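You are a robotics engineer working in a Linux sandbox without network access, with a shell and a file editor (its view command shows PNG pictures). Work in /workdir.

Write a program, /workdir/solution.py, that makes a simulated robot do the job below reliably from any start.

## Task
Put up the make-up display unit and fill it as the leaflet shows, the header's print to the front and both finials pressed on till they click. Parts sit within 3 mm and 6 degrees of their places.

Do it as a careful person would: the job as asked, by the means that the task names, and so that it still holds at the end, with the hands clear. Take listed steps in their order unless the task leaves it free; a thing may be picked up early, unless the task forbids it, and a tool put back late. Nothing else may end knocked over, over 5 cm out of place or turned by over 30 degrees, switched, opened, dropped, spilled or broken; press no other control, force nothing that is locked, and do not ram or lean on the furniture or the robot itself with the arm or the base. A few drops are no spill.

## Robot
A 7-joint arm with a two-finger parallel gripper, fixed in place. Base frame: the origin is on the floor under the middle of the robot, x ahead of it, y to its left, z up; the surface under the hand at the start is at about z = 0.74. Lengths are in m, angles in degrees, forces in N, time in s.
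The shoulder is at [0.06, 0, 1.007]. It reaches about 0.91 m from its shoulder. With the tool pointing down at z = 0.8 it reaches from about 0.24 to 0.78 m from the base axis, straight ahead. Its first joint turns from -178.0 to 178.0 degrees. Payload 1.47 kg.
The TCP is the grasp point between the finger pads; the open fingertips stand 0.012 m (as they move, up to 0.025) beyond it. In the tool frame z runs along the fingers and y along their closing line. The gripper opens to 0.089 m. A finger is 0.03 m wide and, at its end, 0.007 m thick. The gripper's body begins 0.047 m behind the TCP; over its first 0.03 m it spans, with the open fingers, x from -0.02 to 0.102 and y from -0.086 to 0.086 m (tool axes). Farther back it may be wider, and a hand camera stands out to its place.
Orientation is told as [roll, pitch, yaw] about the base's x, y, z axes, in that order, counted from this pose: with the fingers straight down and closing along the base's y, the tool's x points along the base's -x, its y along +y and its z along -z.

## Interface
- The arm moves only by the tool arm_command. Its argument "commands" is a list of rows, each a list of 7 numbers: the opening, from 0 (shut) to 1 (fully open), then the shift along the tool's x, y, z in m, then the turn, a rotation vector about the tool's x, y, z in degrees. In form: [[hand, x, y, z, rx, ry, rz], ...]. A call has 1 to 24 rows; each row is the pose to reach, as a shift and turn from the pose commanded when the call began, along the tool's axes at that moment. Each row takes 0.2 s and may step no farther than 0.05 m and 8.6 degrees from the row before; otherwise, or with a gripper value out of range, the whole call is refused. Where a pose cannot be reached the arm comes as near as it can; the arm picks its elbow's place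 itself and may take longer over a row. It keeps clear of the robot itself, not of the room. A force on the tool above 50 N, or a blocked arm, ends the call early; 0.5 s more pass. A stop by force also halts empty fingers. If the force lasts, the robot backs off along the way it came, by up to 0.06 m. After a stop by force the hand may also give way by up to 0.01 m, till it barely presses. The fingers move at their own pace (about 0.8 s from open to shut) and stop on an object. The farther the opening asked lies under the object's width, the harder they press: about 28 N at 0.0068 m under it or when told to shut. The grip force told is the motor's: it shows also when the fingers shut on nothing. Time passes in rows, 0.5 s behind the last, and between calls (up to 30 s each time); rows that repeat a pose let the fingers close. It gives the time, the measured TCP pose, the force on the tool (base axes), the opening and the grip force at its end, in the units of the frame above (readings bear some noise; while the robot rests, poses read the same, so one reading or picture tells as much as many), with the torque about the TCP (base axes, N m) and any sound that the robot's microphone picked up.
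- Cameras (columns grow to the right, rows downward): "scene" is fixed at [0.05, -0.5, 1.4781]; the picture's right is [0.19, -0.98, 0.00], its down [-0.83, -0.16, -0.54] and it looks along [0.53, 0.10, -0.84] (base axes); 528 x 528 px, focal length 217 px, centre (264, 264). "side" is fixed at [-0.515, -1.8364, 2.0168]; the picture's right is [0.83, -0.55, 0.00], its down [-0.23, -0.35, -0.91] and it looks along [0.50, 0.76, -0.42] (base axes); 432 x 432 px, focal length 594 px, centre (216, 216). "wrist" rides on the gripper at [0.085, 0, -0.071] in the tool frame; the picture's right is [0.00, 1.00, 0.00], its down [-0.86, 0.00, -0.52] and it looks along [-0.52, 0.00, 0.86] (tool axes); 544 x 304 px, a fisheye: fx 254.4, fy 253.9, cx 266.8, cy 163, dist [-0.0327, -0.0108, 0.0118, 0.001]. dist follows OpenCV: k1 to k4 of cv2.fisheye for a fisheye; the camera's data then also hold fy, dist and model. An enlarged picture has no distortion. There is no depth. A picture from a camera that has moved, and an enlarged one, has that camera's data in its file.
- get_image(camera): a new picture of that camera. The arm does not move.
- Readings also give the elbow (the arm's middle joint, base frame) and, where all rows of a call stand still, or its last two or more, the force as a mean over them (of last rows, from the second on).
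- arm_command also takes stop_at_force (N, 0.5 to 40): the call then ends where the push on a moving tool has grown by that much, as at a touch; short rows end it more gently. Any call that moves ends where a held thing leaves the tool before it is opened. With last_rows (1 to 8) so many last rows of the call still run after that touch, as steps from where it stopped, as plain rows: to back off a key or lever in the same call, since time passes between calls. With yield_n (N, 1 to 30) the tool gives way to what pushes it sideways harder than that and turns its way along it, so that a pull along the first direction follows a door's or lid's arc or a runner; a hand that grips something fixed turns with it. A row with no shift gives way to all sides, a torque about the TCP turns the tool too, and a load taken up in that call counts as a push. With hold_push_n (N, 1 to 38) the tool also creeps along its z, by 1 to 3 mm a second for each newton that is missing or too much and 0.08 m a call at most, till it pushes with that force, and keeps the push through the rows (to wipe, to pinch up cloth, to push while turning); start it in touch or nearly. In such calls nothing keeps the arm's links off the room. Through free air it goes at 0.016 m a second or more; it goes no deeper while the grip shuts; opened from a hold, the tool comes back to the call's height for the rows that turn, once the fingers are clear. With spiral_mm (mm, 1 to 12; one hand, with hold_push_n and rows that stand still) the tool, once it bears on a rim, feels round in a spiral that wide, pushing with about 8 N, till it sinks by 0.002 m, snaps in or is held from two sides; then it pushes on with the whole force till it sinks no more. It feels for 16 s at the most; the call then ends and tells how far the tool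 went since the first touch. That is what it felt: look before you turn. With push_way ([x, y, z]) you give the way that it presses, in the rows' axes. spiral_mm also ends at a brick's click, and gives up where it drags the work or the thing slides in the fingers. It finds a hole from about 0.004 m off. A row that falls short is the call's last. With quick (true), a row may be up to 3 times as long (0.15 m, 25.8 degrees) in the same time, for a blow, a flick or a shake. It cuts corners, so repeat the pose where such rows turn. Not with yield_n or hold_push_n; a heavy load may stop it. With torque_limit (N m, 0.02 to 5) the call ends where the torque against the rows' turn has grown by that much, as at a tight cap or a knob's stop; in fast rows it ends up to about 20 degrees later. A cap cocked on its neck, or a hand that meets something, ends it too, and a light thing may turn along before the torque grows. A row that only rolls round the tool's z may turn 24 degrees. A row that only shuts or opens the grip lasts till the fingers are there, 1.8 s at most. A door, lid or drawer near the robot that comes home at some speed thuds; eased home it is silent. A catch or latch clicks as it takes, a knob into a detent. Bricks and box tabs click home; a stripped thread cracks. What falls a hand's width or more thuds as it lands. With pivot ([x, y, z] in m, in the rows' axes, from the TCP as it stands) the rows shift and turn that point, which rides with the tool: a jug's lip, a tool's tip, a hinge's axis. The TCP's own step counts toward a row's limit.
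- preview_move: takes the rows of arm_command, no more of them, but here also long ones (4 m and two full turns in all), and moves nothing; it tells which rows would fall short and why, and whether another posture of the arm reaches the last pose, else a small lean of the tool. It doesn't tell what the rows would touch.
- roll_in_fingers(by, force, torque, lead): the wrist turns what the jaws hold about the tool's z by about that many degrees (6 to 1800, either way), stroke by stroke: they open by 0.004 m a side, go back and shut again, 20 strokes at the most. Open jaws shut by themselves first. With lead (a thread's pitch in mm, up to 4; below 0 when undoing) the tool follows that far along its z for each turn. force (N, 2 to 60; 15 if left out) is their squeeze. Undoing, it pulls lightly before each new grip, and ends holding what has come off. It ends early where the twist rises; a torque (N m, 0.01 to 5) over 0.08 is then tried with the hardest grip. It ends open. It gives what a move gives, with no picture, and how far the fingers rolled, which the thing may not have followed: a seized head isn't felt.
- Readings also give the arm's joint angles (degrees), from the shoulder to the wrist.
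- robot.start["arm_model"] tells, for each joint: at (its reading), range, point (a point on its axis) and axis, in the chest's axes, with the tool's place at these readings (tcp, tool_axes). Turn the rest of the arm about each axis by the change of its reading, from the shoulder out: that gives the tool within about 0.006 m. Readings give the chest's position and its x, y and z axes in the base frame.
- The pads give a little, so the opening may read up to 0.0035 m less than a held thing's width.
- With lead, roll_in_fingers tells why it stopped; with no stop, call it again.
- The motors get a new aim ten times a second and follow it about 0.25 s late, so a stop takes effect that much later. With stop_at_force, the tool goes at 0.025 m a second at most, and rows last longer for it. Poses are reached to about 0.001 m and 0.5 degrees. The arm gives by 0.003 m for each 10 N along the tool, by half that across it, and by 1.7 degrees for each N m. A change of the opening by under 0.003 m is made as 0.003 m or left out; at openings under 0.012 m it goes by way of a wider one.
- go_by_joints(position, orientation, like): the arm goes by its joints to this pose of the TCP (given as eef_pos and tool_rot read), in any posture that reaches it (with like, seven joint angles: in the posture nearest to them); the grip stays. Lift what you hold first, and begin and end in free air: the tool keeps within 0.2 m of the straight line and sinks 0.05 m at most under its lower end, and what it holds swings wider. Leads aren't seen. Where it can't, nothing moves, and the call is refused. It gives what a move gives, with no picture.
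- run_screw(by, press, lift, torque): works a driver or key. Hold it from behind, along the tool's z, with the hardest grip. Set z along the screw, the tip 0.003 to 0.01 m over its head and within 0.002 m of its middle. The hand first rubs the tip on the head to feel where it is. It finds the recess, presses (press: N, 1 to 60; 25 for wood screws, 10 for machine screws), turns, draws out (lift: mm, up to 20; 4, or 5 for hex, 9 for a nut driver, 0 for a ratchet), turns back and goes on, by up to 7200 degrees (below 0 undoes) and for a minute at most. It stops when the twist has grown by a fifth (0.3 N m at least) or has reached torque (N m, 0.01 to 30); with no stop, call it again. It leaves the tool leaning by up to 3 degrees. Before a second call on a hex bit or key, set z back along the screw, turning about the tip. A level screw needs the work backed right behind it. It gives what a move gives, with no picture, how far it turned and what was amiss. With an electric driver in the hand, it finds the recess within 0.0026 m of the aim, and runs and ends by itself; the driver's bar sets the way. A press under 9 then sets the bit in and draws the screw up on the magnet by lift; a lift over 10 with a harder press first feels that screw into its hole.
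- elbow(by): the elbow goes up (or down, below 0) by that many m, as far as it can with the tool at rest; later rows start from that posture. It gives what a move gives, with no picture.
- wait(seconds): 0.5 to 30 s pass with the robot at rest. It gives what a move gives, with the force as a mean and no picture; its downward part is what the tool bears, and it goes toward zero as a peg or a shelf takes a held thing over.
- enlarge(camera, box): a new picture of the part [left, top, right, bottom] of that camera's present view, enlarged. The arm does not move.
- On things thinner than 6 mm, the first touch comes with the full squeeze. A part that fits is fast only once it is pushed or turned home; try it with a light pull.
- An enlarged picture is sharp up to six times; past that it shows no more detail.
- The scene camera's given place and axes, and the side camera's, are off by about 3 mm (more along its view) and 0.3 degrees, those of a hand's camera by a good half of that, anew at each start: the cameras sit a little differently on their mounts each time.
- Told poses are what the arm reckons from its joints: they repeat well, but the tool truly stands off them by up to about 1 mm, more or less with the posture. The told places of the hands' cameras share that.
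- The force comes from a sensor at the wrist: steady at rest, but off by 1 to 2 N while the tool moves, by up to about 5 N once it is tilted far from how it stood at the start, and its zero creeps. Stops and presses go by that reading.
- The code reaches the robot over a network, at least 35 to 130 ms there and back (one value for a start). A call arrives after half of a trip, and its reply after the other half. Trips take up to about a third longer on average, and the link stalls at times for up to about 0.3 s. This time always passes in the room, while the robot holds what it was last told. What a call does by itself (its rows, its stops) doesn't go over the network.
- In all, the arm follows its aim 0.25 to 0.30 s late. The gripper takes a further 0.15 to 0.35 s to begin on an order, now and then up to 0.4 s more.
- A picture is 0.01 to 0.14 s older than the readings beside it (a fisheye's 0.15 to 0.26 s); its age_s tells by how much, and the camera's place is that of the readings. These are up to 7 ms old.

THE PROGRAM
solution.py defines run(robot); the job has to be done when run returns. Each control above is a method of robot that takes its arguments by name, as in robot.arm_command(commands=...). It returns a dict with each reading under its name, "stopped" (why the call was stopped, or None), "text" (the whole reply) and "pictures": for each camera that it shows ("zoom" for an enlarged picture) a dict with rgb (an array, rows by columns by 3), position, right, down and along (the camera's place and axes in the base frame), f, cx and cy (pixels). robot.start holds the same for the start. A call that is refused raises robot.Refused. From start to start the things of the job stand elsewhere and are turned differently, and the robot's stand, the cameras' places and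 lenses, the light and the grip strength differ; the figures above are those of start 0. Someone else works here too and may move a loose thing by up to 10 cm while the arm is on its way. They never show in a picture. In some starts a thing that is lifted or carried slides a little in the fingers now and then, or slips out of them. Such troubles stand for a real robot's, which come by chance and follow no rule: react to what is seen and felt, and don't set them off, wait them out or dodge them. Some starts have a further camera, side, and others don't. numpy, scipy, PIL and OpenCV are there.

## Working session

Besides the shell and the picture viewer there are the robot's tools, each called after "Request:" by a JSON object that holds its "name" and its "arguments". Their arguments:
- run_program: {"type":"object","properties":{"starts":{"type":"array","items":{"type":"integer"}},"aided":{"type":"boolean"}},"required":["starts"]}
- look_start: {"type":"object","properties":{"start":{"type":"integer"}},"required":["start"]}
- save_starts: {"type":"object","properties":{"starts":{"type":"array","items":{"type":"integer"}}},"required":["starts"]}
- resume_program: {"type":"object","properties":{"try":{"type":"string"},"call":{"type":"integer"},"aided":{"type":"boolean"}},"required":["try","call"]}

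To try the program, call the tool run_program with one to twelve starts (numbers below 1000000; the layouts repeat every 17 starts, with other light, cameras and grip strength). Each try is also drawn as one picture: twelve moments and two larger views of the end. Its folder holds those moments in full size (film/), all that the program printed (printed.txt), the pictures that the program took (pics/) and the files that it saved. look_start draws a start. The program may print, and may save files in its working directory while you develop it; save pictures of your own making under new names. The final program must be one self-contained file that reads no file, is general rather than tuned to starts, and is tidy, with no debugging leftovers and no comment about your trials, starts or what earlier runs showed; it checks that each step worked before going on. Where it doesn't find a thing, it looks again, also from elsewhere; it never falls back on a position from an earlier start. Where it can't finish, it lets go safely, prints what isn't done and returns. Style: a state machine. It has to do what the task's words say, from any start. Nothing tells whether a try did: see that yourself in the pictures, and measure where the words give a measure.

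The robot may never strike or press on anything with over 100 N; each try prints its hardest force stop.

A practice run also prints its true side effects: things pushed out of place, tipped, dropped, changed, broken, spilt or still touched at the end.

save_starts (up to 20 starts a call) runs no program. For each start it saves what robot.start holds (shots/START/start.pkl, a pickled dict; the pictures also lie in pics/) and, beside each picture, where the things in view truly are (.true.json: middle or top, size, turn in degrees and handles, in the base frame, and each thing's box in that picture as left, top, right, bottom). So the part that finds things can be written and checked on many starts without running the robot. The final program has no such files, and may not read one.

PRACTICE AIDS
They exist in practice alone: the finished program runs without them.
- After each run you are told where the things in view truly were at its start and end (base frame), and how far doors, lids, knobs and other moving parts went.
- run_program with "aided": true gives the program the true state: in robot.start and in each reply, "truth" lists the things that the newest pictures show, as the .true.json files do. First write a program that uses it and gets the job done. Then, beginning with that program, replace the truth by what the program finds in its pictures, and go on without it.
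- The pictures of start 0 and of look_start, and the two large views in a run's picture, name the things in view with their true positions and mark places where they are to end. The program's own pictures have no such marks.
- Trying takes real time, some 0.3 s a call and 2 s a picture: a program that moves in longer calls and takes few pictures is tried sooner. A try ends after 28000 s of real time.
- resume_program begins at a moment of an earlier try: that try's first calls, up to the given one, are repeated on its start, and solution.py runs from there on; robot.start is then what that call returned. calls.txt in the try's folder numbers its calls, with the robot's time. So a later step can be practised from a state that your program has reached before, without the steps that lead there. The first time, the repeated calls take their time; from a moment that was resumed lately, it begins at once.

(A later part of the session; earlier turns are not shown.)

View /workdir/v/a.png

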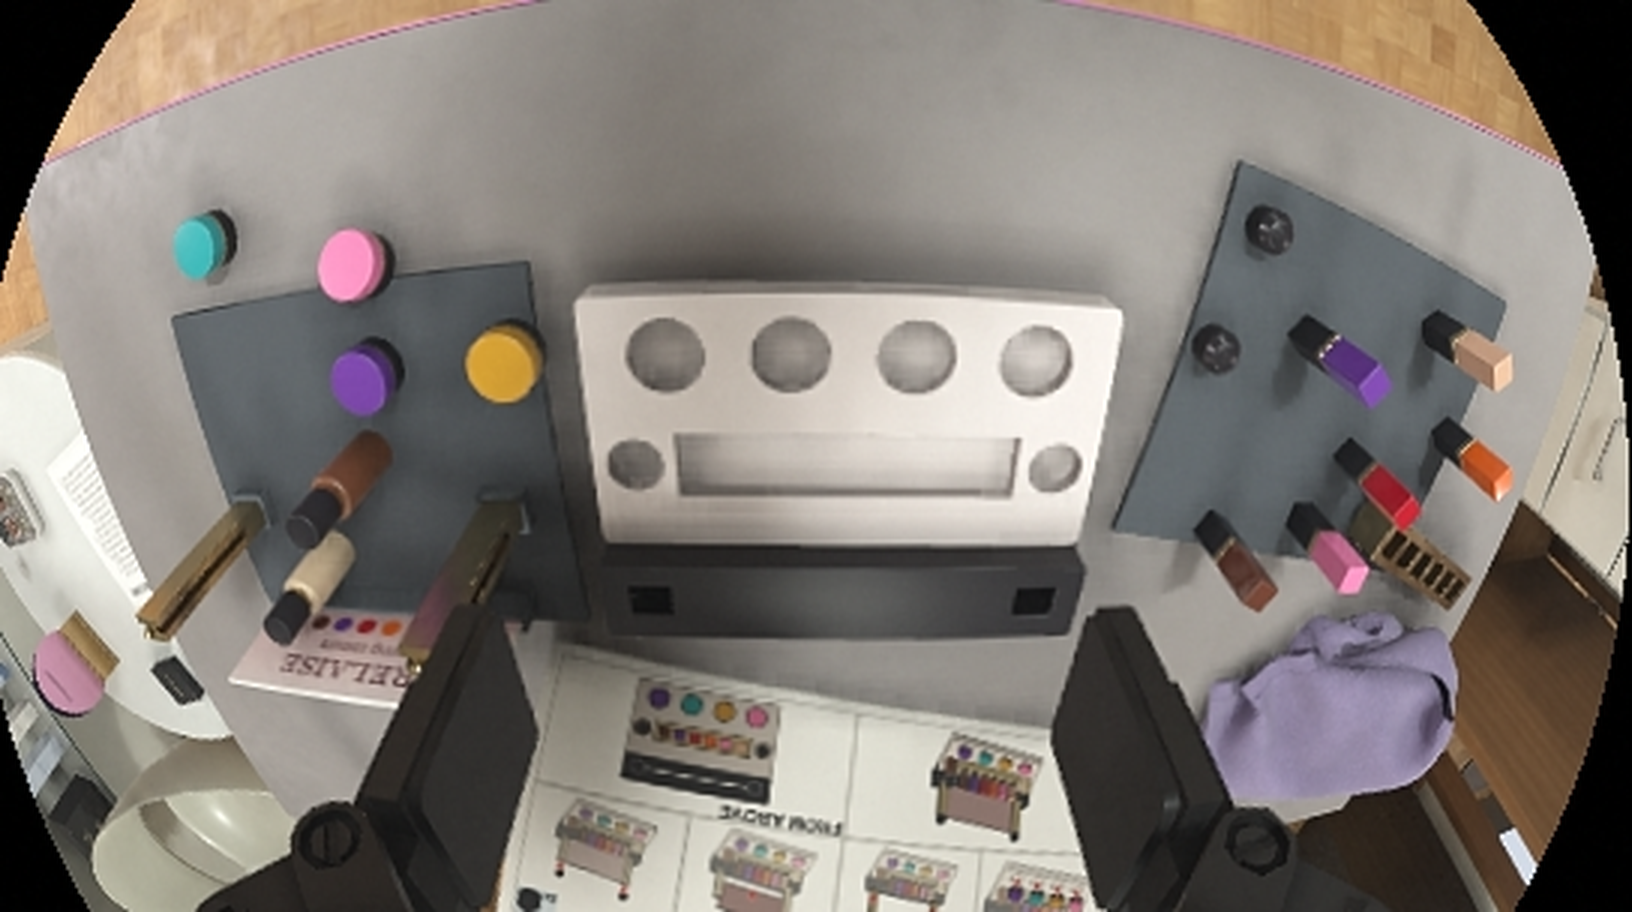

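View /workdir/v/b.png

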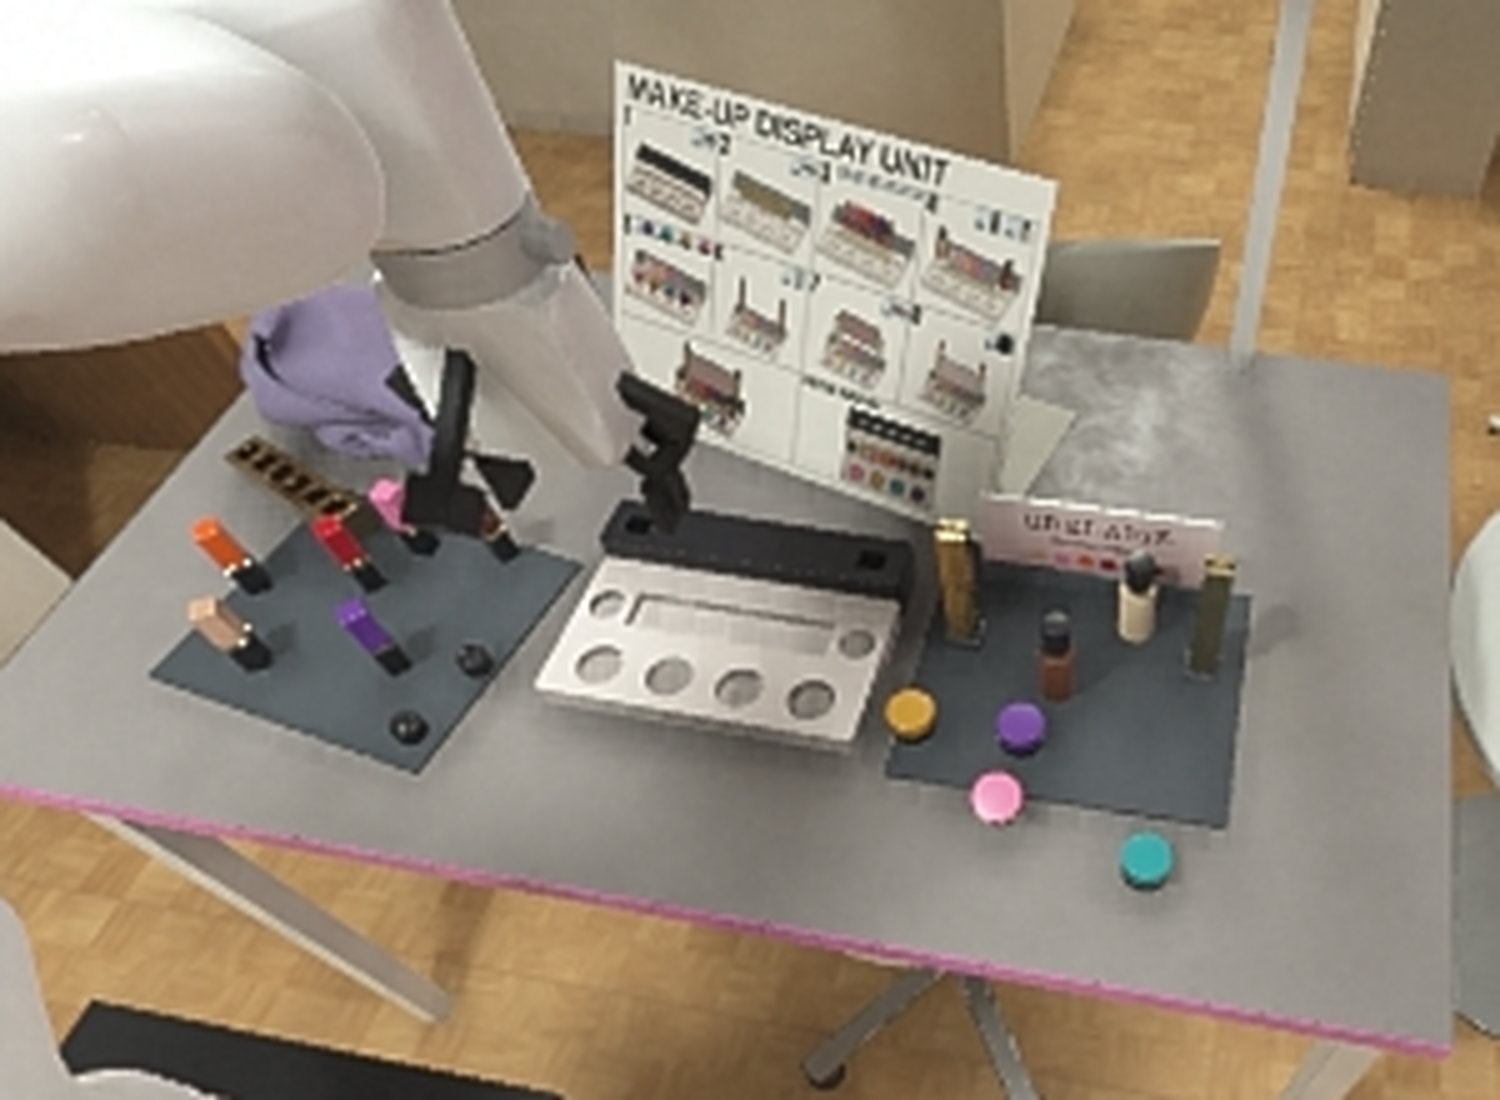

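View /workdir/v/c.png

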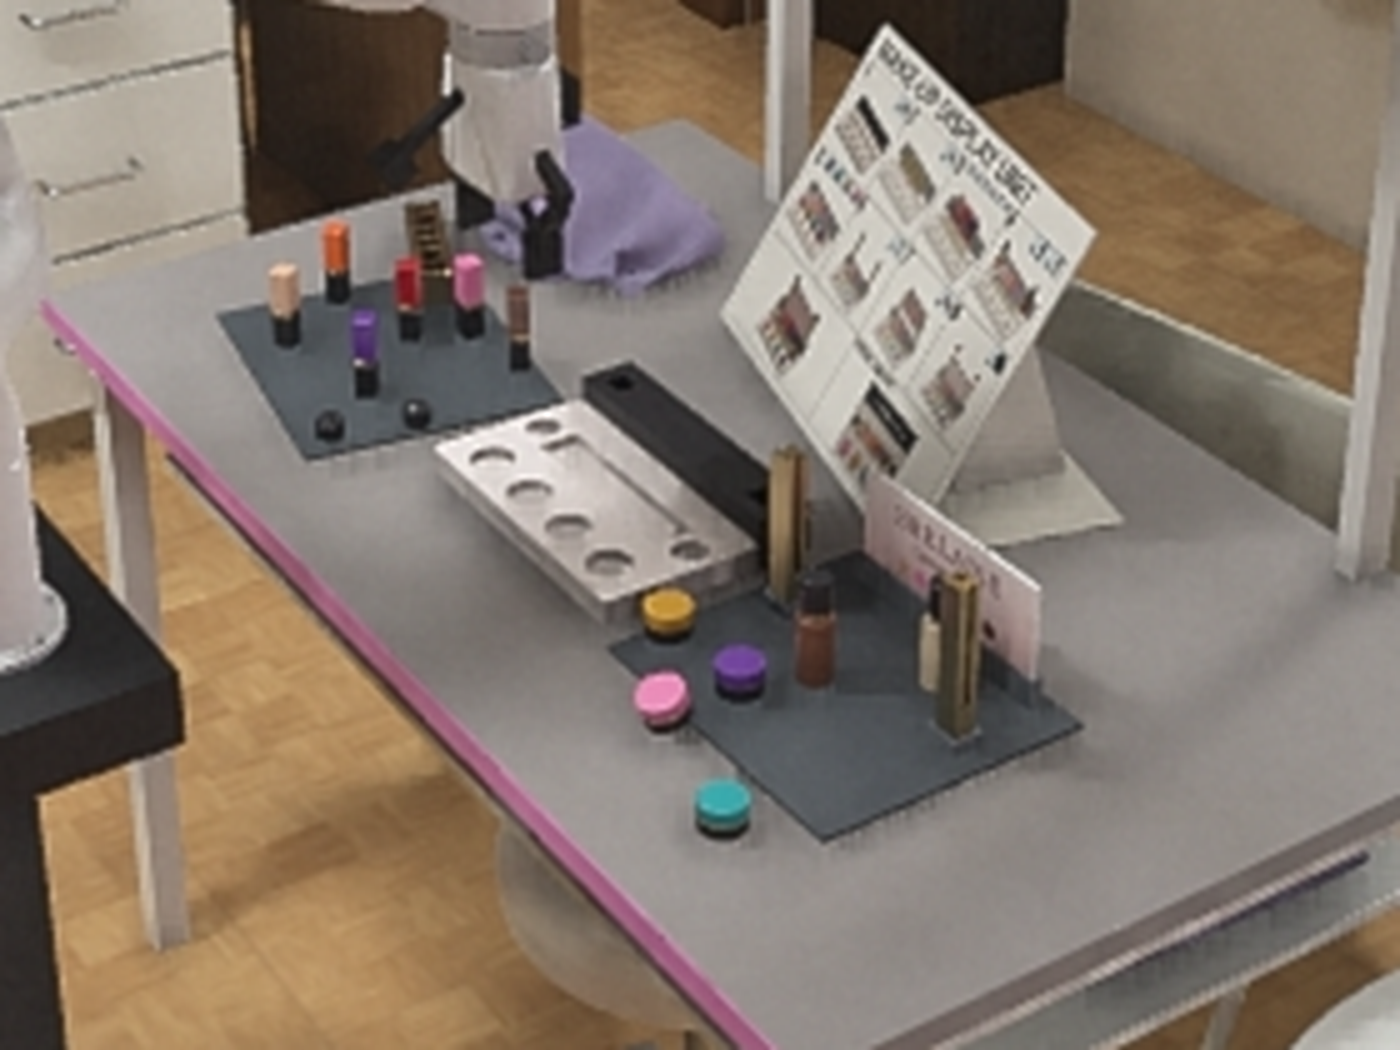

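```bash
cd /workdir; sed -n 120,400p truth_all.txt | sed 's/ tester//; s/ shadow//; s/foundation //' | awk '{$1=$1};1' | sed -E 's/\[0.019, 0.019, 0.074\]//; s/\[0.037, 0.037, 0.025\]//; s/\[0.029, 0.029, 0.088\]//; s/\[0.022, 0.018, 0.141\]//; s/\[0.175, 0.035, 0.032\]//'
python3 - <<'E'
from PIL import Image
ims=[Image.open(f'shots/{i}/pics/000_wrist.png') for i in range(17)]
for k in range(2):
    M=Image.new('RGB',(544*3,304*3))
    for j,im in enumerate(ims[k*9:k*9+9]): M.paste(im,(544*(j%3),304*(j//3)))
    M.save(f'v/m{k}.png')
E
```

```text
== 7 [0.2525, -0.298, 1.019] [0.2, 0.1, -0.1] [0.0001, -0.0, 1.0069] ['scene', 'wrist', 'side'] [ 0.2402 -0.8658 1.4749] 470.3
unit base [0.582, 0.03, 0.763] [0.266, 0.19, 0.046] -90.0 0 [0.74, 0.786]
lipstick rail [0.522, 0.35, 0.764]  -92.0 0 [0.748, 0.78]
beige lipstick [0.645, 0.469, 0.777]  -180.0 0 [0.74, 0.814]
pink lipstick [0.435, 0.378, 0.749]  -25.0 90 [0.74, 0.759]
orange lipstick [0.696, 0.438, 0.785]  -139.0 0 [0.748, 0.822]
red lipstick [0.455, 0.292, 0.777]  -89.0 0 [0.74, 0.814]
purple lipstick [0.566, 0.217, 0.785]  -86.0 0 [0.748, 0.822]
brown lipstick [0.637, 0.376, 0.785]  16.0 0 [0.748, 0.822]
pink pot [0.479, -0.247, 0.76]  -176.0 0 [0.748, 0.773]
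gold pot [0.457, -0.146, 0.758]  39.0 20 [0.737, 0.778]
teal pot [0.517, -0.362, 0.76]  -90.0 0 [0.748, 0.773]
purple pot [0.608, -0.221, 0.76]  -110.0 0 [0.748, 0.773]
light bottle [0.548, -0.28, 0.792]  -116.0 0 [0.748, 0.836]
dark bottle [0.412, -0.311, 0.754]  -90.0 90 [0.737, 0.771]
grooved post [0.607, -0.16, 0.818]  -90.0 0 [0.748, 0.889]
grooved post [0.607, -0.36, 0.818]  -90.0 0 [0.748, 0.889]
== 8 [0.4479, 0.1176, 1.0193] [-0.1, 0.0, -0.1] [0.0, -0.0001, 1.0069] ['scene', 'wrist', 'side'] [ 0.5987 -1.5199 1.8674] 413.3
unit base [0.632, -0.02, 0.763] [0.266, 0.19, 0.046] -90.0 0 [0.74, 0.786]
lipstick rail [0.551, 0.308, 0.764]  -94.0 0 [0.748, 0.78]
beige lipstick [0.798, 0.328, 0.754]  -101.0 82 [0.74, 0.769]
pink lipstick [0.465, 0.426, 0.749]  152.0 90 [0.74, 0.759]
orange lipstick [0.464, 0.296, 0.749]  -95.0 90 [0.74, 0.759]
red lipstick [0.665, 0.228, 0.785]  58.0 0 [0.748, 0.822]
purple lipstick [0.732, 0.231, 0.785]  -174.0 0 [0.748, 0.822]
brown lipstick [0.618, 0.255, 0.785]  133.0 0 [0.748, 0.822]
pink pot [0.492, -0.33, 0.752]  -37.0 0 [0.74, 0.765]
gold pot [0.567, -0.208, 0.76]  -90.0 0 [0.748, 0.773]
teal pot [0.526, -0.4, 0.76]  -12.0 0 [0.748, 0.773]
purple pot [0.567, -0.276, 0.76]  -90.0 0 [0.748, 0.773]
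light bottle [0.593, -0.352, 0.792]  -98.0 0 [0.748, 0.836]
dark bottle [0.658, -0.306, 0.792]  105.0 0 [0.748, 0.836]
grooved post [0.657, -0.21, 0.818]  -90.0 0 [0.748, 0.889]
grooved post [0.657, -0.41, 0.818]  -90.0 0 [0.748, 0.889]
== 9 [0.4277, -0.3198, 1.0283] [0.0, 0.0, 0.0] [0.0001, 0.0, 1.0069] ['scene', 'wrist', 'side'] [0.22 0.5 1.4781] 245.3
unit base [0.532, 0.03, 0.763] [0.266, 0.19, 0.046] -90.0 0 [0.74, 0.786]
lipstick rail [0.379, 0.296, 0.756]  86.0 0 [0.74, 0.772]
beige lipstick [0.529, 0.378, 0.785]  -43.0 0 [0.748, 0.822]
pink lipstick [0.587, 0.322, 0.785]  141.0 0 [0.748, 0.822]
orange lipstick [0.594, 0.507, 0.749]  -5.0 90 [0.74, 0.759]
red lipstick [0.583, 0.221, 0.785]  -148.0 0 [0.748, 0.822]
purple lipstick [0.576, 0.38, 0.785]  112.0 0 [0.748, 0.822]
brown lipstick [0.661, 0.319, 0.777]  102.0 0 [0.74, 0.814]
pink pot [0.409, -0.347, 0.757]  -161.0 17 [0.738, 0.776]
gold pot [0.463, -0.167, 0.76]  -87.0 0 [0.748, 0.773]
teal pot [0.589, -0.241, 0.76]  147.0 0 [0.748, 0.773]
purple pot [0.493, -0.218, 0.76]  -93.0 0 [0.748, 0.773]
light bottle [0.554, -0.311, 0.792]  103.0 0 [0.748, 0.836]
dark bottle [0.477, -0.312, 0.792]  -162.0 0 [0.748, 0.836]
grooved post [0.553, -0.165, 0.818]  -87.0 0 [0.748, 0.889]
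grooved post [0.563, -0.365, 0.818]  -87.0 0 [0.748, 0.889]
== 10 [0.3024, -0.4159, 1.0665] [0.0, 0.0, 0.0] [-0.0001, -0.0001, 1.0069] ['scene', 'wrist', 'side'] [0.05 0.5 1.4781] 224.5
unit base [0.578, -0.018, 0.763] [0.266, 0.19, 0.046] -91.0 0 [0.74, 0.786]
lipstick rail [0.476, 0.389, 0.764]  70.0 0 [0.748, 0.78]
beige lipstick [0.477, 0.198, 0.785]  -158.0 0 [0.748, 0.822]
pink lipstick [0.647, 0.226, 0.785]  10.0 0 [0.748, 0.822]
orange lipstick [0.562, 0.302, 0.785]  144.0 0 [0.748, 0.822]
red lipstick [0.616, 0.368, 0.785]  119.0 0 [0.748, 0.822]
purple lipstick [0.637, 0.161, 0.785]  51.0 0 [0.748, 0.822]
brown lipstick [0.578, 0.442, 0.777]  115.0 0 [0.74, 0.814]
pink pot [0.571, -0.371, 0.76]  87.0 0 [0.748, 0.773]
gold pot [0.533, -0.199, 0.76]  -12.0 0 [0.748, 0.773]
teal pot [0.5, -0.405, 0.76]  -113.0 0 [0.748, 0.773]
purple pot [0.442, -0.329, 0.752]  106.0 0 [0.74, 0.765]
light bottle [0.664, -0.342, 0.792]  60.0 0 [0.748, 0.836]
dark bottle [0.607, -0.285, 0.792]  -12.0 0 [0.748, 0.836]
grooved post [0.636, -0.218, 0.818]  -94.0 0 [0.748, 0.889]
grooved post [0.624, -0.418, 0.818]  -94.0 0 [0.748, 0.889]
== 11 [0.319, -0.3734, 1.0605] [0.0, 0.0, 0.0] [-0.0001, -0.0001, 1.0071] ['scene', 'wrist', 'side'] [-0.1461 -1.2073 1.4263] 682.4
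unit base [0.489, -0.071, 0.763] [0.266, 0.19, 0.046] -88.0 0 [0.74, 0.786]
lipstick rail [0.378, 0.278, 0.764]  -96.0 0 [0.748, 0.78]
beige lipstick [0.431, 0.185, 0.785]  70.0 0 [0.748, 0.822]
pink lipstick [0.61, 0.369, 0.777]  99.0 0 [0.74, 0.814]
orange lipstick [0.551, 0.226, 0.785]  91.0 0 [0.748, 0.822]
red lipstick [0.469, 0.41, 0.749]  74.0 90 [0.74, 0.759]
purple lipstick [0.653, 0.208, 0.749]  -74.0 90 [0.74, 0.759]
brown lipstick [0.596, 0.262, 0.785]  -62.0 0 [0.748, 0.822]
pink pot [0.384, -0.454, 0.76]  75.0 0 [0.748, 0.773]
gold pot [0.418, -0.242, 0.76]  -179.0 0 [0.748, 0.773]
teal pot [0.336, -0.375, 0.752]  53.0 0 [0.74, 0.765]
purple pot [0.485, -0.397, 0.76]  -2.0 0 [0.748, 0.773]
light bottle [0.314, -0.293, 0.754]  -90.0 90 [0.735, 0.774]
dark bottle [0.478, -0.318, 0.792]  -74.0 0 [0.748, 0.836]
grooved post [0.507, -0.26, 0.818]  -90.0 0 [0.748, 0.889]
grooved post [0.507, -0.46, 0.818]  -90.0 0 [0.748, 0.889]
== 12 [0.4504, 0.0378, 1.0076] [0.0, -0.1, 0.0] [-0.0001, 0.0, 1.007] ['scene', 'wrist', 'side'] [ 0.0079 -1.8895 1.6003] 605.7
unit base [0.482, -0.12, 0.763] [0.266, 0.19, 0.046] -90.0 0 [0.74, 0.786]
lipstick rail [0.359, 0.286, 0.764]  125.0 0 [0.748, 0.78]
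beige lipstick [0.391, 0.125, 0.785]  139.0 0 [0.748, 0.822]
pink lipstick [0.549, 0.201, 0.785]  -117.0 0 [0.748, 0.822]
orange lipstick [0.551, 0.158, 0.785]  -82.0 0 [0.748, 0.822]
red lipstick [0.45, 0.212, 0.785]  124.0 0 [0.748, 0.822]
purple lipstick [0.566, 0.288, 0.785]  138.0 0 [0.748, 0.822]
brown lipstick [0.413, 0.172, 0.785]  -63.0 0 [0.748, 0.822]
pink pot [0.38, -0.432, 0.76]  -25.0 0 [0.748, 0.773]
gold pot [0.425, -0.309, 0.76]  -93.0 0 [0.748, 0.773]
teal pot [0.477, -0.448, 0.76]  -153.0 0 [0.748, 0.773]
purple pot [0.44, -0.518, 0.76]  -106.0 0 [0.748, 0.773]
light bottle [0.315, -0.325, 0.754]  87.0 90 [0.736, 0.773]
dark bottle [0.527, -0.393, 0.792]  -33.0 0 [0.748, 0.836]
grooved post [0.515, -0.315, 0.818]  -93.0 0 [0.748, 0.889]
grooved post [0.505, -0.515, 0.818]  -93.0 0 [0.748, 0.889]
== 13 [0.4426, 0.1353, 1.0053] [0.0, 0.0, -0.1] [0.0001, 0.0, 1.0071] ['scene', 'wrist', 'side'] [-0.523 -2.0251 1.714 ] 725.3
unit base [0.482, -0.07, 0.763] [0.266, 0.19, 0.046] -90.0 0 [0.74, 0.786]
lipstick rail [0.529, 0.227, 0.764]  1.0 0 [0.748, 0.78]
beige lipstick [0.58, 0.103, 0.785]  -39.0 0 [0.748, 0.822]
pink lipstick [0.376, 0.242, 0.785]  10.0 0 [0.748, 0.822]
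orange lipstick [0.422, 0.369, 0.777]  100.0 0 [0.74, 0.814]
red lipstick [0.541, 0.108, 0.785]  147.0 0 [0.748, 0.822]
purple lipstick [0.317, 0.164, 0.749]  4.0 90 [0.74, 0.759]
brown lipstick [0.635, 0.162, 0.749]  10.0 90 [0.74, 0.759]
pink pot [0.379, -0.404, 0.758]  87.0 22 [0.739, 0.777]
gold pot [0.602, -0.507, 0.758]  -153.0 21 [0.737, 0.779]
teal pot [0.436, -0.463, 0.76]  -91.0 0 [0.748, 0.773]
purple pot [0.449, -0.379, 0.76]  163.0 0 [0.748, 0.773]
light bottle [0.554, -0.327, 0.792]  5.0 0 [0.748, 0.836]
dark bottle [0.353, -0.314, 0.784]  -163.0 0 [0.74, 0.828]
grooved post [0.528, -0.262, 0.818]  -91.0 0 [0.748, 0.889]
grooved post [0.526, -0.462, 0.818]  -91.0 0 [0.748, 0.889]
== 14 [0.2353, -0.3448, 1.0395] [0.0, 0.0, 0.0] [-0.0001, -0.0001, 1.0071] ['scene', 'wrist', 'side'] [ 0.4 -0.65 1.4781] 246.2
unit base [0.532, -0.12, 0.763] [0.266, 0.19, 0.046] -90.0 0 [0.74, 0.786]
lipstick rail [0.562, 0.312, 0.764]  -48.0 0 [0.748, 0.78]
beige lipstick [0.696, 0.057, 0.749]  21.0 90 [0.74, 0.759]
pink lipstick [0.533, 0.163, 0.785]  115.0 0 [0.748, 0.822]
orange lipstick [0.569, 0.117, 0.785]  134.0 0 [0.748, 0.822]
red lipstick [0.658, 0.121, 0.785]  -128.0 0 [0.748, 0.822]
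purple lipstick [0.476, 0.134, 0.785]  -50.0 0 [0.748, 0.822]
brown lipstick [0.661, 0.196, 0.785]  34.0 0 [0.748, 0.822]
pink pot [0.403, -0.324, 0.757]  -22.0 16 [0.738, 0.776]
gold pot [0.463, -0.529, 0.76]  90.0 0 [0.748, 0.773]
teal pot [0.391, -0.506, 0.752]  109.0 0 [0.74, 0.765]
purple pot [0.498, -0.362, 0.76]  175.0 0 [0.748, 0.773]
light bottle [0.465, -0.435, 0.792]  28.0 0 [0.748, 0.836]
dark bottle [0.401, -0.381, 0.784]  -136.0 0 [0.74, 0.828]
grooved post [0.557, -0.31, 0.818]  -90.0 0 [0.748, 0.889]
grooved post [0.557, -0.51, 0.818]  -90.0 0 [0.748, 0.889]
== 15 [0.4113, -0.017, 1.0446] [0.0, 0.0, 0.0] [-0.0002, 0.0, 1.0071] ['scene', 'wrist', 'side'] [-0.6623 -1.1868 1.6152] 725.3
unit base [0.482, -0.02, 0.763] [0.266, 0.19, 0.046] -90.0 0 [0.74, 0.786]
lipstick rail [0.355, 0.318, 0.762]  66.0 7 [0.74, 0.784]
beige lipstick [0.466, 0.265, 0.785]  155.0 0 [0.748, 0.822]
pink lipstick [0.594, 0.194, 0.785]  -82.0 0 [0.748, 0.822]
orange lipstick [0.586, 0.279, 0.785]  -166.0 0 [0.748, 0.822]
red lipstick [0.52, 0.165, 0.785]  48.0 0 [0.748, 0.822]
purple lipstick [0.534, 0.208, 0.785]  -82.0 0 [0.748, 0.822]
brown lipstick [0.526, 0.325, 0.785]  125.0 0 [0.748, 0.822]
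pink pot [0.357, -0.373, 0.758]  -170.0 20 [0.739, 0.777]
gold pot [0.437, -0.196, 0.76]  158.0 0 [0.748, 0.773]
teal pot [0.339, -0.226, 0.752]  29.0 0 [0.74, 0.765]
purple pot [0.527, -0.293, 0.76]  87.0 0 [0.748, 0.773]
light bottle [0.442, -0.316, 0.792]  38.0 0 [0.748, 0.836]
dark bottle [0.319, -0.311, 0.754]  -91.0 90 [0.737, 0.771]
grooved post [0.507, -0.21, 0.818]  -90.0 0 [0.748, 0.889]
grooved post [0.507, -0.41, 0.818]  -90.0 0 [0.748, 0.889]
== 16 [0.4465, 0.1225, 0.9953] [-0.1, -0.1, 0.1] [-0.0003, -0.0, 1.0071] ['scene', 'wrist', 'side'] [-0.2023 -1.489 1.7965] 725.3
unit base [0.537, -0.12, 0.763] [0.266, 0.19, 0.046] -91.0 0 [0.74, 0.786]
lipstick rail [0.457, 0.201, 0.764]  -92.0 0 [0.748, 0.78]
beige lipstick [0.362, 0.104, 0.749]  110.0 90 [0.74, 0.759]
pink lipstick [0.643, 0.044, 0.785]  -148.0 0 [0.748, 0.822]
orange lipstick [0.564, 0.364, 0.749]  13.0 90 [0.74, 0.759]
red lipstick [0.363, 0.188, 0.749]  88.0 90 [0.74, 0.759]
purple lipstick [0.505, 0.219, 0.785]  99.0 0 [0.748, 0.822]
brown lipstick [0.626, 0.207, 0.785]  151.0 0 [0.748, 0.822]
pink pot [0.54, -0.458, 0.76]  61.0 0 [0.748, 0.773]
gold pot [0.482, -0.306, 0.76]  -92.0 0 [0.748, 0.773]
teal pot [0.467, -0.477, 0.76]  -177.0 0 [0.748, 0.773]
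purple pot [0.419, -0.367, 0.757]  163.0 19 [0.738, 0.776]
light bottle [0.512, -0.378, 0.792]  -23.0 0 [0.748, 0.836]
dark bottle [0.583, -0.402, 0.792]  158.0 0 [0.748, 0.836]
grooved post [0.572, -0.31, 0.818]  -92.0 0 [0.748, 0.889]
grooved post [0.566, -0.51, 0.818]  -92.0 0 [0.748, 0.889]
```

View /workdir/v/m0.png

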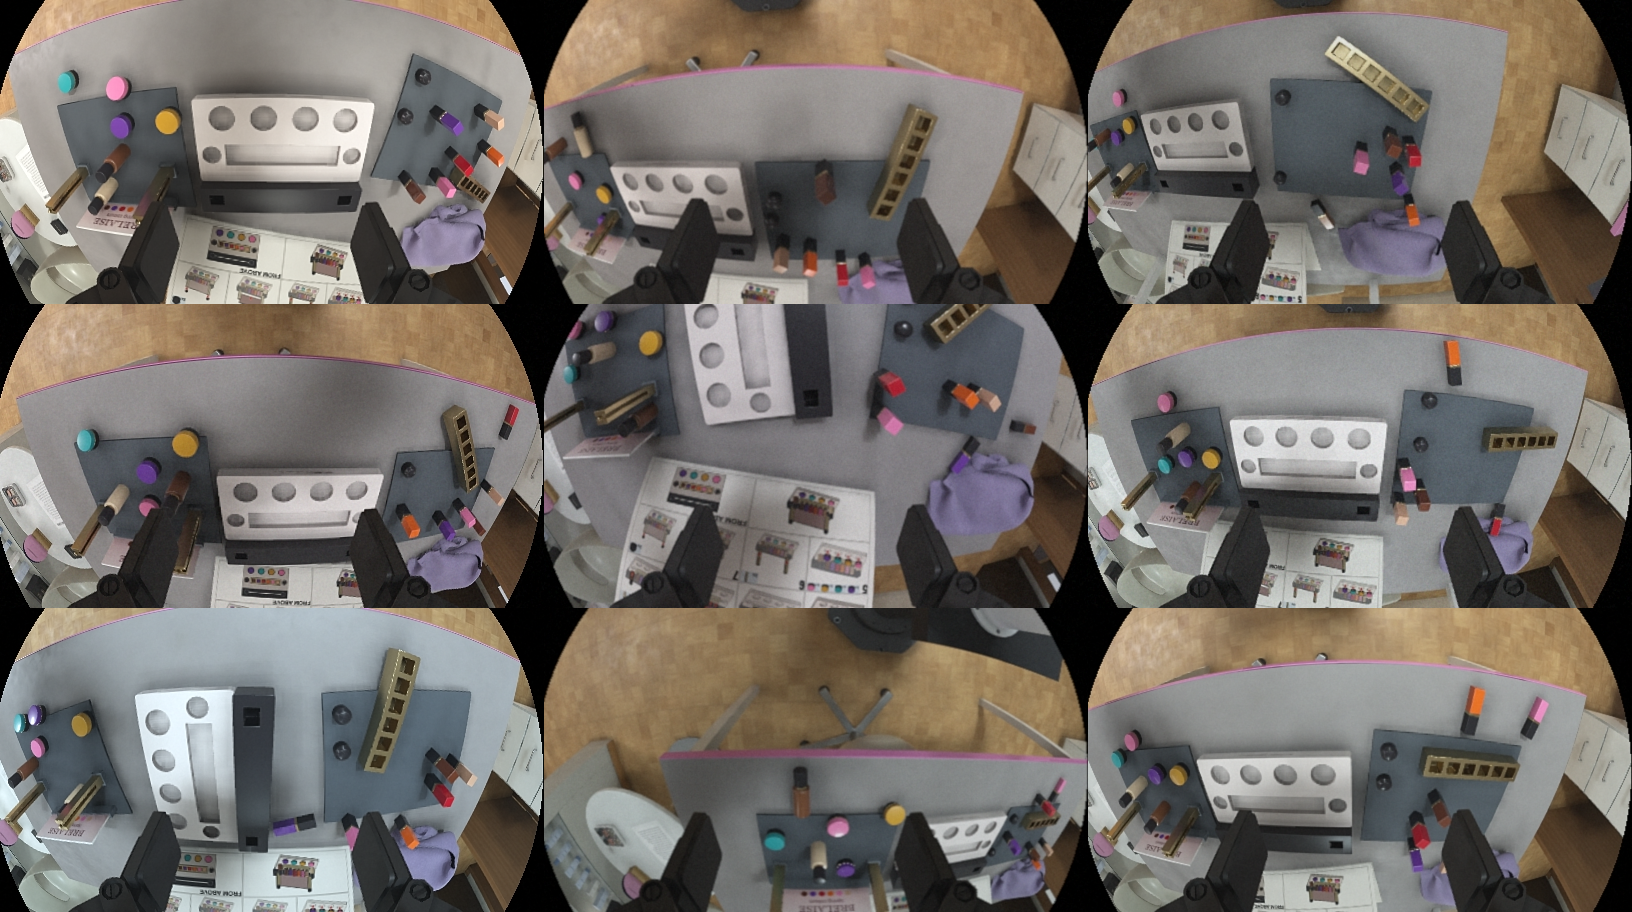

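View /workdir/v/m1.png

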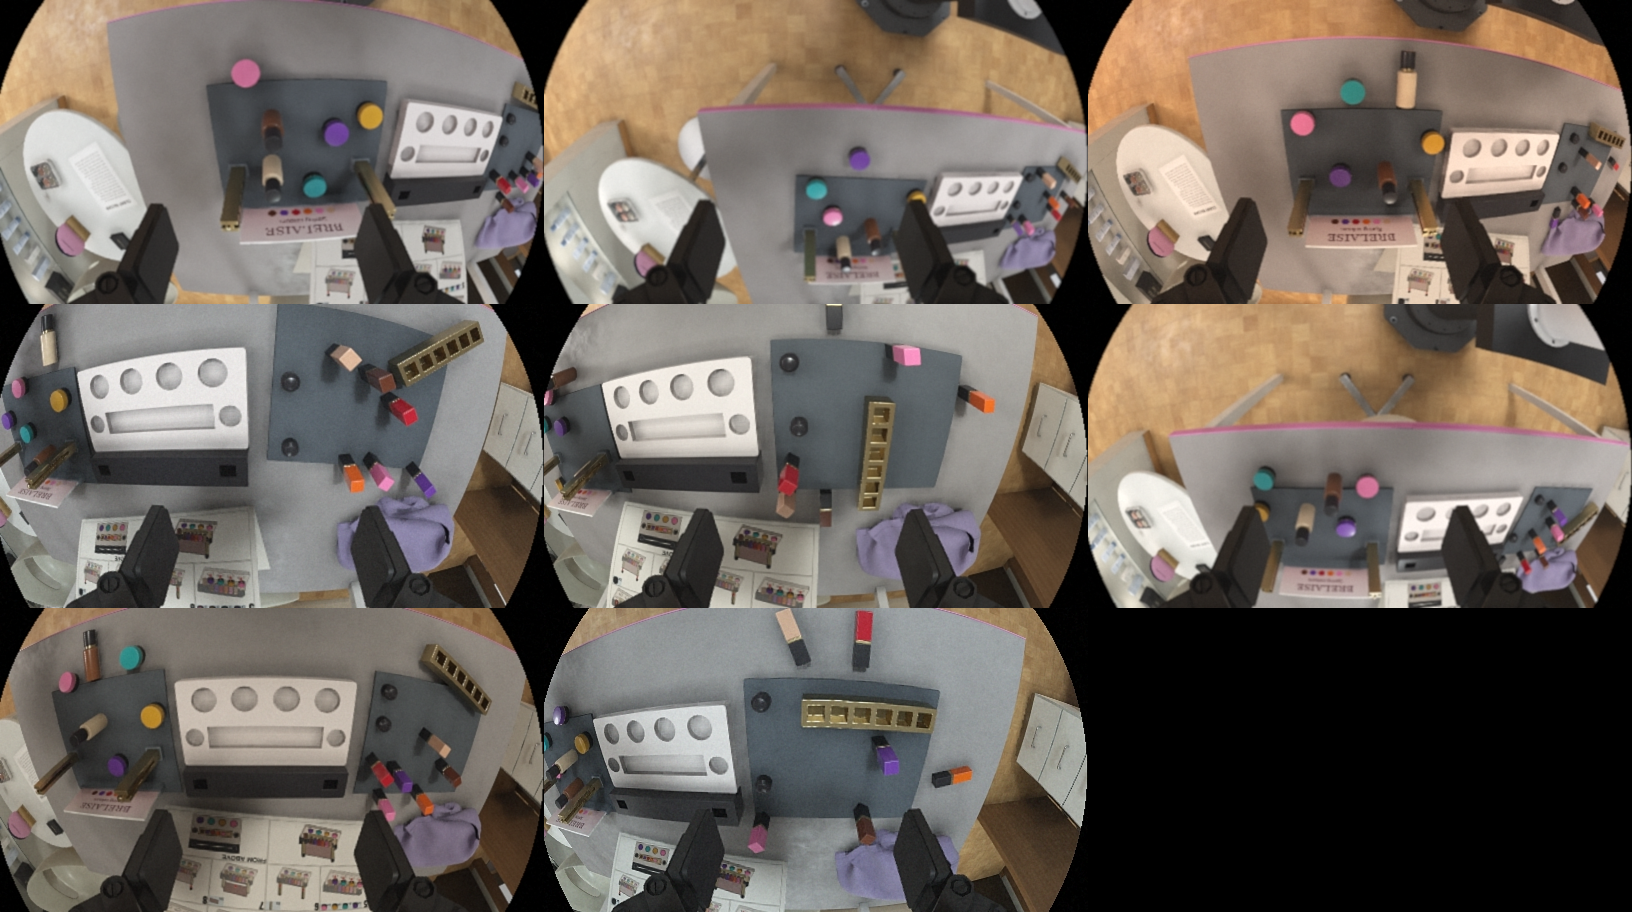

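```bash
cd /workdir; mkdir -p dev; cat > dev/lib0.py <<'E'
import numpy as np, cv2, pickle
from scipy.spatial.transform import Rotation as Rot
R0=np.diag([-1.,1,-1])
def rpy2R(r): return Rot.from_euler('xyz',r,degrees=True).as_matrix()@R0
def R2rpy(R): return Rot.from_matrix(R@R0).as_euler('xyz',degrees=True)
class Arm:
    def __init__(s,robot):
        s.r=robot; s.last=robot.start; s.hand=1.0; s.sync()
    def sync(s):
        s.p=np.array(s.last['eef_pos']); s.R=rpy2R(s.last['tool_rot'])
    def move(s,p,R=None,hand=None,step=0.045,**kw):
        p=np.array(p,float); R=s.R if R is None else R
        if hand is not None: s.hand=hand
        while True:
            d=s.R.T@(p-s.p); rv=Rot.from_matrix(s.R.T@R).as_rotvec(degrees=True)
            n=max(1,int(np.ceil(max(np.linalg.norm(d)/step,np.linalg.norm(rv)/8.0))))
            m=min(n,24)
            rows=[[s.hand,*map(float,d*(i+1)/n),*map(float,rv*(i+1)/n)] for i in range(m)]
            s.last=s.r.arm_command(commands=rows,**kw)
            s.p=s.p+s.R@d*m/n; s.R=s.R@Rot.from_rotvec(rv*m/n,degrees=True).as_matrix()
            if s.last['stopped']: s.sync(); return s.last
            if m==n: return s.last
def project(c,P):
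    d=np.asarray(P,float)-c['position']
    x,y,z=d@c['right'],d@c['down'],d@c['along']
    if c.get('model')=='fisheye':
        r=np.hypot(x,y)+1e-12; th=np.arctan2(r,z); k=c['dist']
        td=th*(1+k[0]*th**2+k[1]*th**4+k[2]*th**6+k[3]*th**8)
        return np.stack([c['cx']+c['f']*td*x/r,c['cy']+c['fy']*td*y/r],-1)
    return np.stack([c['cx']+c['f']*x/z,c['cy']+c['f']*y/z],-1)
E
cat dev/lib0.py > solution.py; cat >> solution.py <<'E'
def run(robot):
    a=Arm(robot)
    print(robot.start.get('truth'))
    out={}
    def z(name,cam,box):
        r=robot.enlarge(camera=cam,box=box); out[name]=r['pictures']['zoom']
        print(name,{k:(v if k!='rgb' else v.shape) for k,v in out[name].items()}); return r
    r=a.move([0.45,0.15,1.1]); print(r['text'], list(r['pictures']))
    r=z('leaf','scene',[168,128,268,228]); print(r['text'])
    r=a.move([0.56,-0.1,1.12],rpy2R([0,-20,0])); print(r['text'])
    r=robot.get_image(camera='wrist'); out['w']=r['pictures']['wrist']; print(r['text'])
    z('leafw','wrist',[122,0,422,300])
    z('leafw1','wrist',[150,20,280,150])
    z('leafw2','wrist',[260,20,390,150])
    z('leafw3','wrist',[150,130,280,260])
    z('leafw4','wrist',[260,130,390,260])
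    z('full','wrist',[0,0,544,304])
    pickle.dump(out,open('out.pkl','wb'))
E
```

```text
(no output)
```

Request:
{"name": "run_program", "arguments": {"starts": [0], "aided": true}}

```text
start 0: the program ran to its end; ended at 5 s after 10 calls; force stops 0; side effects: none; picture: runs/002_start0/film.png
truly, at the start (base frame, m): tester unit base middle [0.548, -0.119, 0.763], turned -90.0 degrees; lipstick rail middle [0.617, 0.318, 0.764], turned 66.0 degrees; beige tester lipstick middle [0.444, 0.26, 0.785], turned 124.0 degrees; pink tester lipstick middle [0.585, 0.185, 0.785], turned 177.0 degrees; orange tester lipstick middle [0.518, 0.307, 0.785], turned -139.0 degrees; red tester lipstick middle [0.539, 0.21, 0.785], turned -128.0 degrees; purple tester lipstick middle [0.462, 0.144, 0.785], turned 50.0 degrees; brown tester lipstick middle [0.592, 0.112, 0.785], turned 152.0 degrees; pink shadow pot middle [0.425, -0.375, 0.757], turned 96.0 degrees; gold shadow pot middle [0.483, -0.292, 0.76], turned 172.0 degrees; teal shadow pot middle [0.396, -0.493, 0.752], turned -161.0 degrees; purple shadow pot middle [0.487, -0.38, 0.76], turned -89.0 degrees; light foundation bottle middle [0.613, -0.452, 0.792], turned 150.0 degrees; dark foundation bottle middle [0.54, -0.398, 0.792], turned 50.0 degrees; grooved post middle [0.576, -0.313, 0.818], turned -89.0 degrees; grooved post middle [0.579, -0.513, 0.818], turned -89.0 degrees
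truly, at the end (base frame, m): tester unit base middle [0.548, -0.119, 0.763], turned -90.0 degrees; lipstick rail middle [0.617, 0.318, 0.764], turned 66.0 degrees; beige tester lipstick middle [0.444, 0.26, 0.785], turned 124.0 degrees; pink tester lipstick middle [0.585, 0.185, 0.785], turned 177.0 degrees; orange tester lipstick middle [0.518, 0.307, 0.785], turned -139.0 degrees; red tester lipstick middle [0.539, 0.21, 0.785], turned -128.0 degrees; purple tester lipstick middle [0.462, 0.144, 0.785], turned 50.0 degrees; brown tester lipstick middle [0.592, 0.112, 0.785], turned 152.0 degrees; pink shadow pot middle [0.425, -0.375, 0.757], turned 96.0 degrees; gold shadow pot middle [0.483, -0.292, 0.76], turned 172.0 degrees; teal shadow pot middle [0.396, -0.493, 0.752], turned -161.0 degrees; purple shadow pot middle [0.487, -0.38, 0.76], turned -89.0 degrees; light foundation bottle middle [0.613, -0.452, 0.792], turned 150.0 degrees; dark foundation bottle middle [0.54, -0.398, 0.792], turned 50.0 degrees; grooved post middle [0.576, -0.313, 0.818], turned -89.0 degrees; grooved post middle [0.579, -0.513, 0.818], turned -89.0 degrees
turn about the tool's z of: [30.0, -360.0]
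chest position: [0.0, -0.0002, 1.007]
chest axes: [[1.0, 0.0, 0.0], [0.0, 1.0, 0.0001], [0.0, -0.0001, 1.0]] []
leaf {'position': array([ 0.05  , -0.5   ,  1.4781]), 'right': array([ 0.1853, -0.9827,  0.    ]), 'down': array([-0.8268, -0.1559, -0.5405]), 'along': array([ 0.5312,  0.1001, -0.8413]), 'f': 1144.7, 'cx': 506.9, 'cy': 718.1, 'age_s': 0.081, 'rgb': (528, 528, 3)}
5.28 times; it has an f, cx and cy of its own
t: 4.1
eef_pos: [0.5601, -0.0996, 1.1211]
tool_rot: [0.4, -19.9, 0.0]
wrist_force: [0.0, 0.6, 0.1]
moment: [-0.06, 0.01, -0.03]
gripper_width: 0.0888
gripper_force: 0.0
joint angles: [-84.7, -20.8, 59.6, 106.6, 28.5, 67.4, 148.7]
elbow: [0.098, 0.083, 1.2899]
joints allow a turn about the tool's z of: [40.0, -330.0]
chest position: [-0.0001, -0.0, 1.007]
chest axes: [[1.0, 0.0, 0.0], [0.0, 1.0, -0.0001], [0.0, 0.0001, 1.0]]
taken
leafw {'position': array([ 0.4555, -0.1005,  1.1578]), 'right': array([5.0e-04, 1.0e+00, 4.8e-03]), 'down': array([ 0.6273, -0.0041,  0.7788]), 'along': array([ 0.7788,  0.0026, -0.6273]), 'f': 321.6, 'cx': 258.5, 'cy': 304.4, 'age_s': 0.241, 'rgb': (544, 544, 3)}
leafw1 {'position': array([ 0.4556, -0.0997,  1.1579]), 'right': array([-6.e-04,  1.e+00,  4.e-03]), 'down': array([ 0.6272, -0.0027,  0.7789]), 'along': array([ 0.779 ,  0.0029, -0.6271]), 'f': 827.3, 'cx': 486.6, 'cy': 586.4, 'age_s': 0.228, 'rgb': (544, 544, 3)}
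leafw2 {'position': array([ 0.4556, -0.0996,  1.1578]), 'right': array([-3.e-04,  1.e+00,  4.e-03]), 'down': array([ 0.6272, -0.0029,  0.7789]), 'along': array([ 0.7789,  0.0027, -0.6272]), 'f': 816.2, 'cx': 32.4, 'cy': 585.9, 'age_s': 0.249, 'rgb': (544, 544, 3)}
leafw3 {'position': array([ 0.4555, -0.0996,  1.1578]), 'right': array([-2.0e-04,  1.0e+00,  3.9e-03]), 'down': array([ 0.6272, -0.0029,  0.7789]), 'along': array([ 0.779 ,  0.0026, -0.6272]), 'f': 926.6, 'cx': 492.7, 'cy': 132.8, 'age_s': 0.226, 'rgb': (544, 544, 3)}
leafw4 {'position': array([ 0.4555, -0.0995,  1.1578]), 'right': array([-2.0e-04,  1.0e+00,  3.9e-03]), 'down': array([ 0.6272, -0.0029,  0.7789]), 'along': array([ 0.7789,  0.0025, -0.6272]), 'f': 913.5, 'cx': 25.8, 'cy': 133.1, 'age_s': 0.223, 'rgb': (544, 544, 3)}
full {'position': array([ 0.4555, -0.0995,  1.1578]), 'right': array([-1.0e-04,  1.0e+00,  3.9e-03]), 'down': array([ 0.6272, -0.0029,  0.7789]), 'along': array([ 0.7789,  0.0025, -0.6272]), 'f': 126.9, 'cx': 271.8, 'cy': 271.8, 'age_s': 0.233, 'rgb': (544, 544, 3)}
```

```bash
cd /workdir; ls -R runs/002_start0; cat runs/002_start0/calls.txt; head -c 600 runs/002_start0/printed.txt; echo; grep -o "'name': '[a-z ]*'" runs/002_start0/printed.txt | sort | uniq -c; python3 - <<'E'
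import pickle,numpy as np
from PIL import Image
o=pickle.load(open('runs/002_start0/out.pkl','rb'))
Image.fromarray(o['leafw']['rgb'][::-1,::-1]).resize((1300,1300),Image.LANCZOS).save('v/a.png')
M=np.vstack([np.hstack([o['leafw1']['rgb'],o['leafw2']['rgb']]),np.hstack([o['leafw3']['rgb'],o['leafw4']['rgb']])])
Image.fromarray(M[::-1,::-1]).resize((1500,1500),Image.LANCZOS).save('v/b.png')
E
```

```text
runs/002_start0:
calls.txt
film
film.png
out.pkl
pics
printed.txt
solution.py

runs/002_start0/film:
00_0s.png
01_0s.png
02_0s.png
03_0s.png
04_0s.png
05_0s.png
06_5s.png
07_5s.png
08_5s.png
09_5s.png
10_5s.png
11_5s.png

runs/002_start0/pics:
000_scene.json
000_scene.png
000_side.json
000_side.png
000_wrist.json
000_wrist.png
002_zoom.json
002_zoom.png
004_wrist.json
004_wrist.png
005_zoom.json
005_zoom.png
006_zoom.json
006_zoom.png
007_zoom.json
007_zoom.png
008_zoom.json
008_zoom.png
009_zoom.json
009_zoom.png
010_zoom.json
010_zoom.png
1 2.0 s arm_command
2 2.1 s enlarge
3 4.1 s arm_command
4 4.2 s get_image
5 4.3 s enlarge
6 4.4 s enlarge
7 4.6 s enlarge
8 4.7 s enlarge
9 4.8 s enlarge
10 4.9 s enlarge
[{'name': 'tester unit base', 'centre': [0.548, -0.119, 0.763], 'size': [0.266, 0.19, 0.046], 'yaw': -90.0, 'tilt': 0, 'foot_top_z': [0.74, 0.786]}, {'name': 'lipstick rail', 'centre': [0.617, 0.318, 0.764], 'size': [0.175, 0.035, 0.032], 'yaw': 66.0, 'tilt': 5, 'foot_top_z': [0.74, 0.787]}, {'name': 'beige tester lipstick', 'centre': [0.444, 0.26, 0.785], 'size': [0.019, 0.019, 0.074], 'yaw': 124.0, 'tilt': 0, 'foot_top_z': [0.748, 0.822]}, {'name': 'pink tester lipstick', 'centre': [0.585, 0.185, 0.785], 'size': [0.019, 0.019, 0.074], 'yaw': 177.0, 'tilt': 0, 'foot_top_z': [0.748, 0.822]}, {
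      1 'name': 'beige tester lipstick'
      1 'name': 'brown tester lipstick'
      1 'name': 'dark foundation bottle'
      1 'name': 'gold shadow pot'
      2 'name': 'grooved post'
      1 'name': 'light foundation bottle'
      1 'name': 'lipstick rail'
      1 'name': 'orange tester lipstick'
      1 'name': 'pink shadow pot'
      1 'name': 'pink tester lipstick'
      1 'name': 'purple shadow pot'
      1 'name': 'purple tester lipstick'
      1 'name': 'red tester lipstick'
      1 'name': 'teal shadow pot'
      1 'name': 'tester unit base'
```

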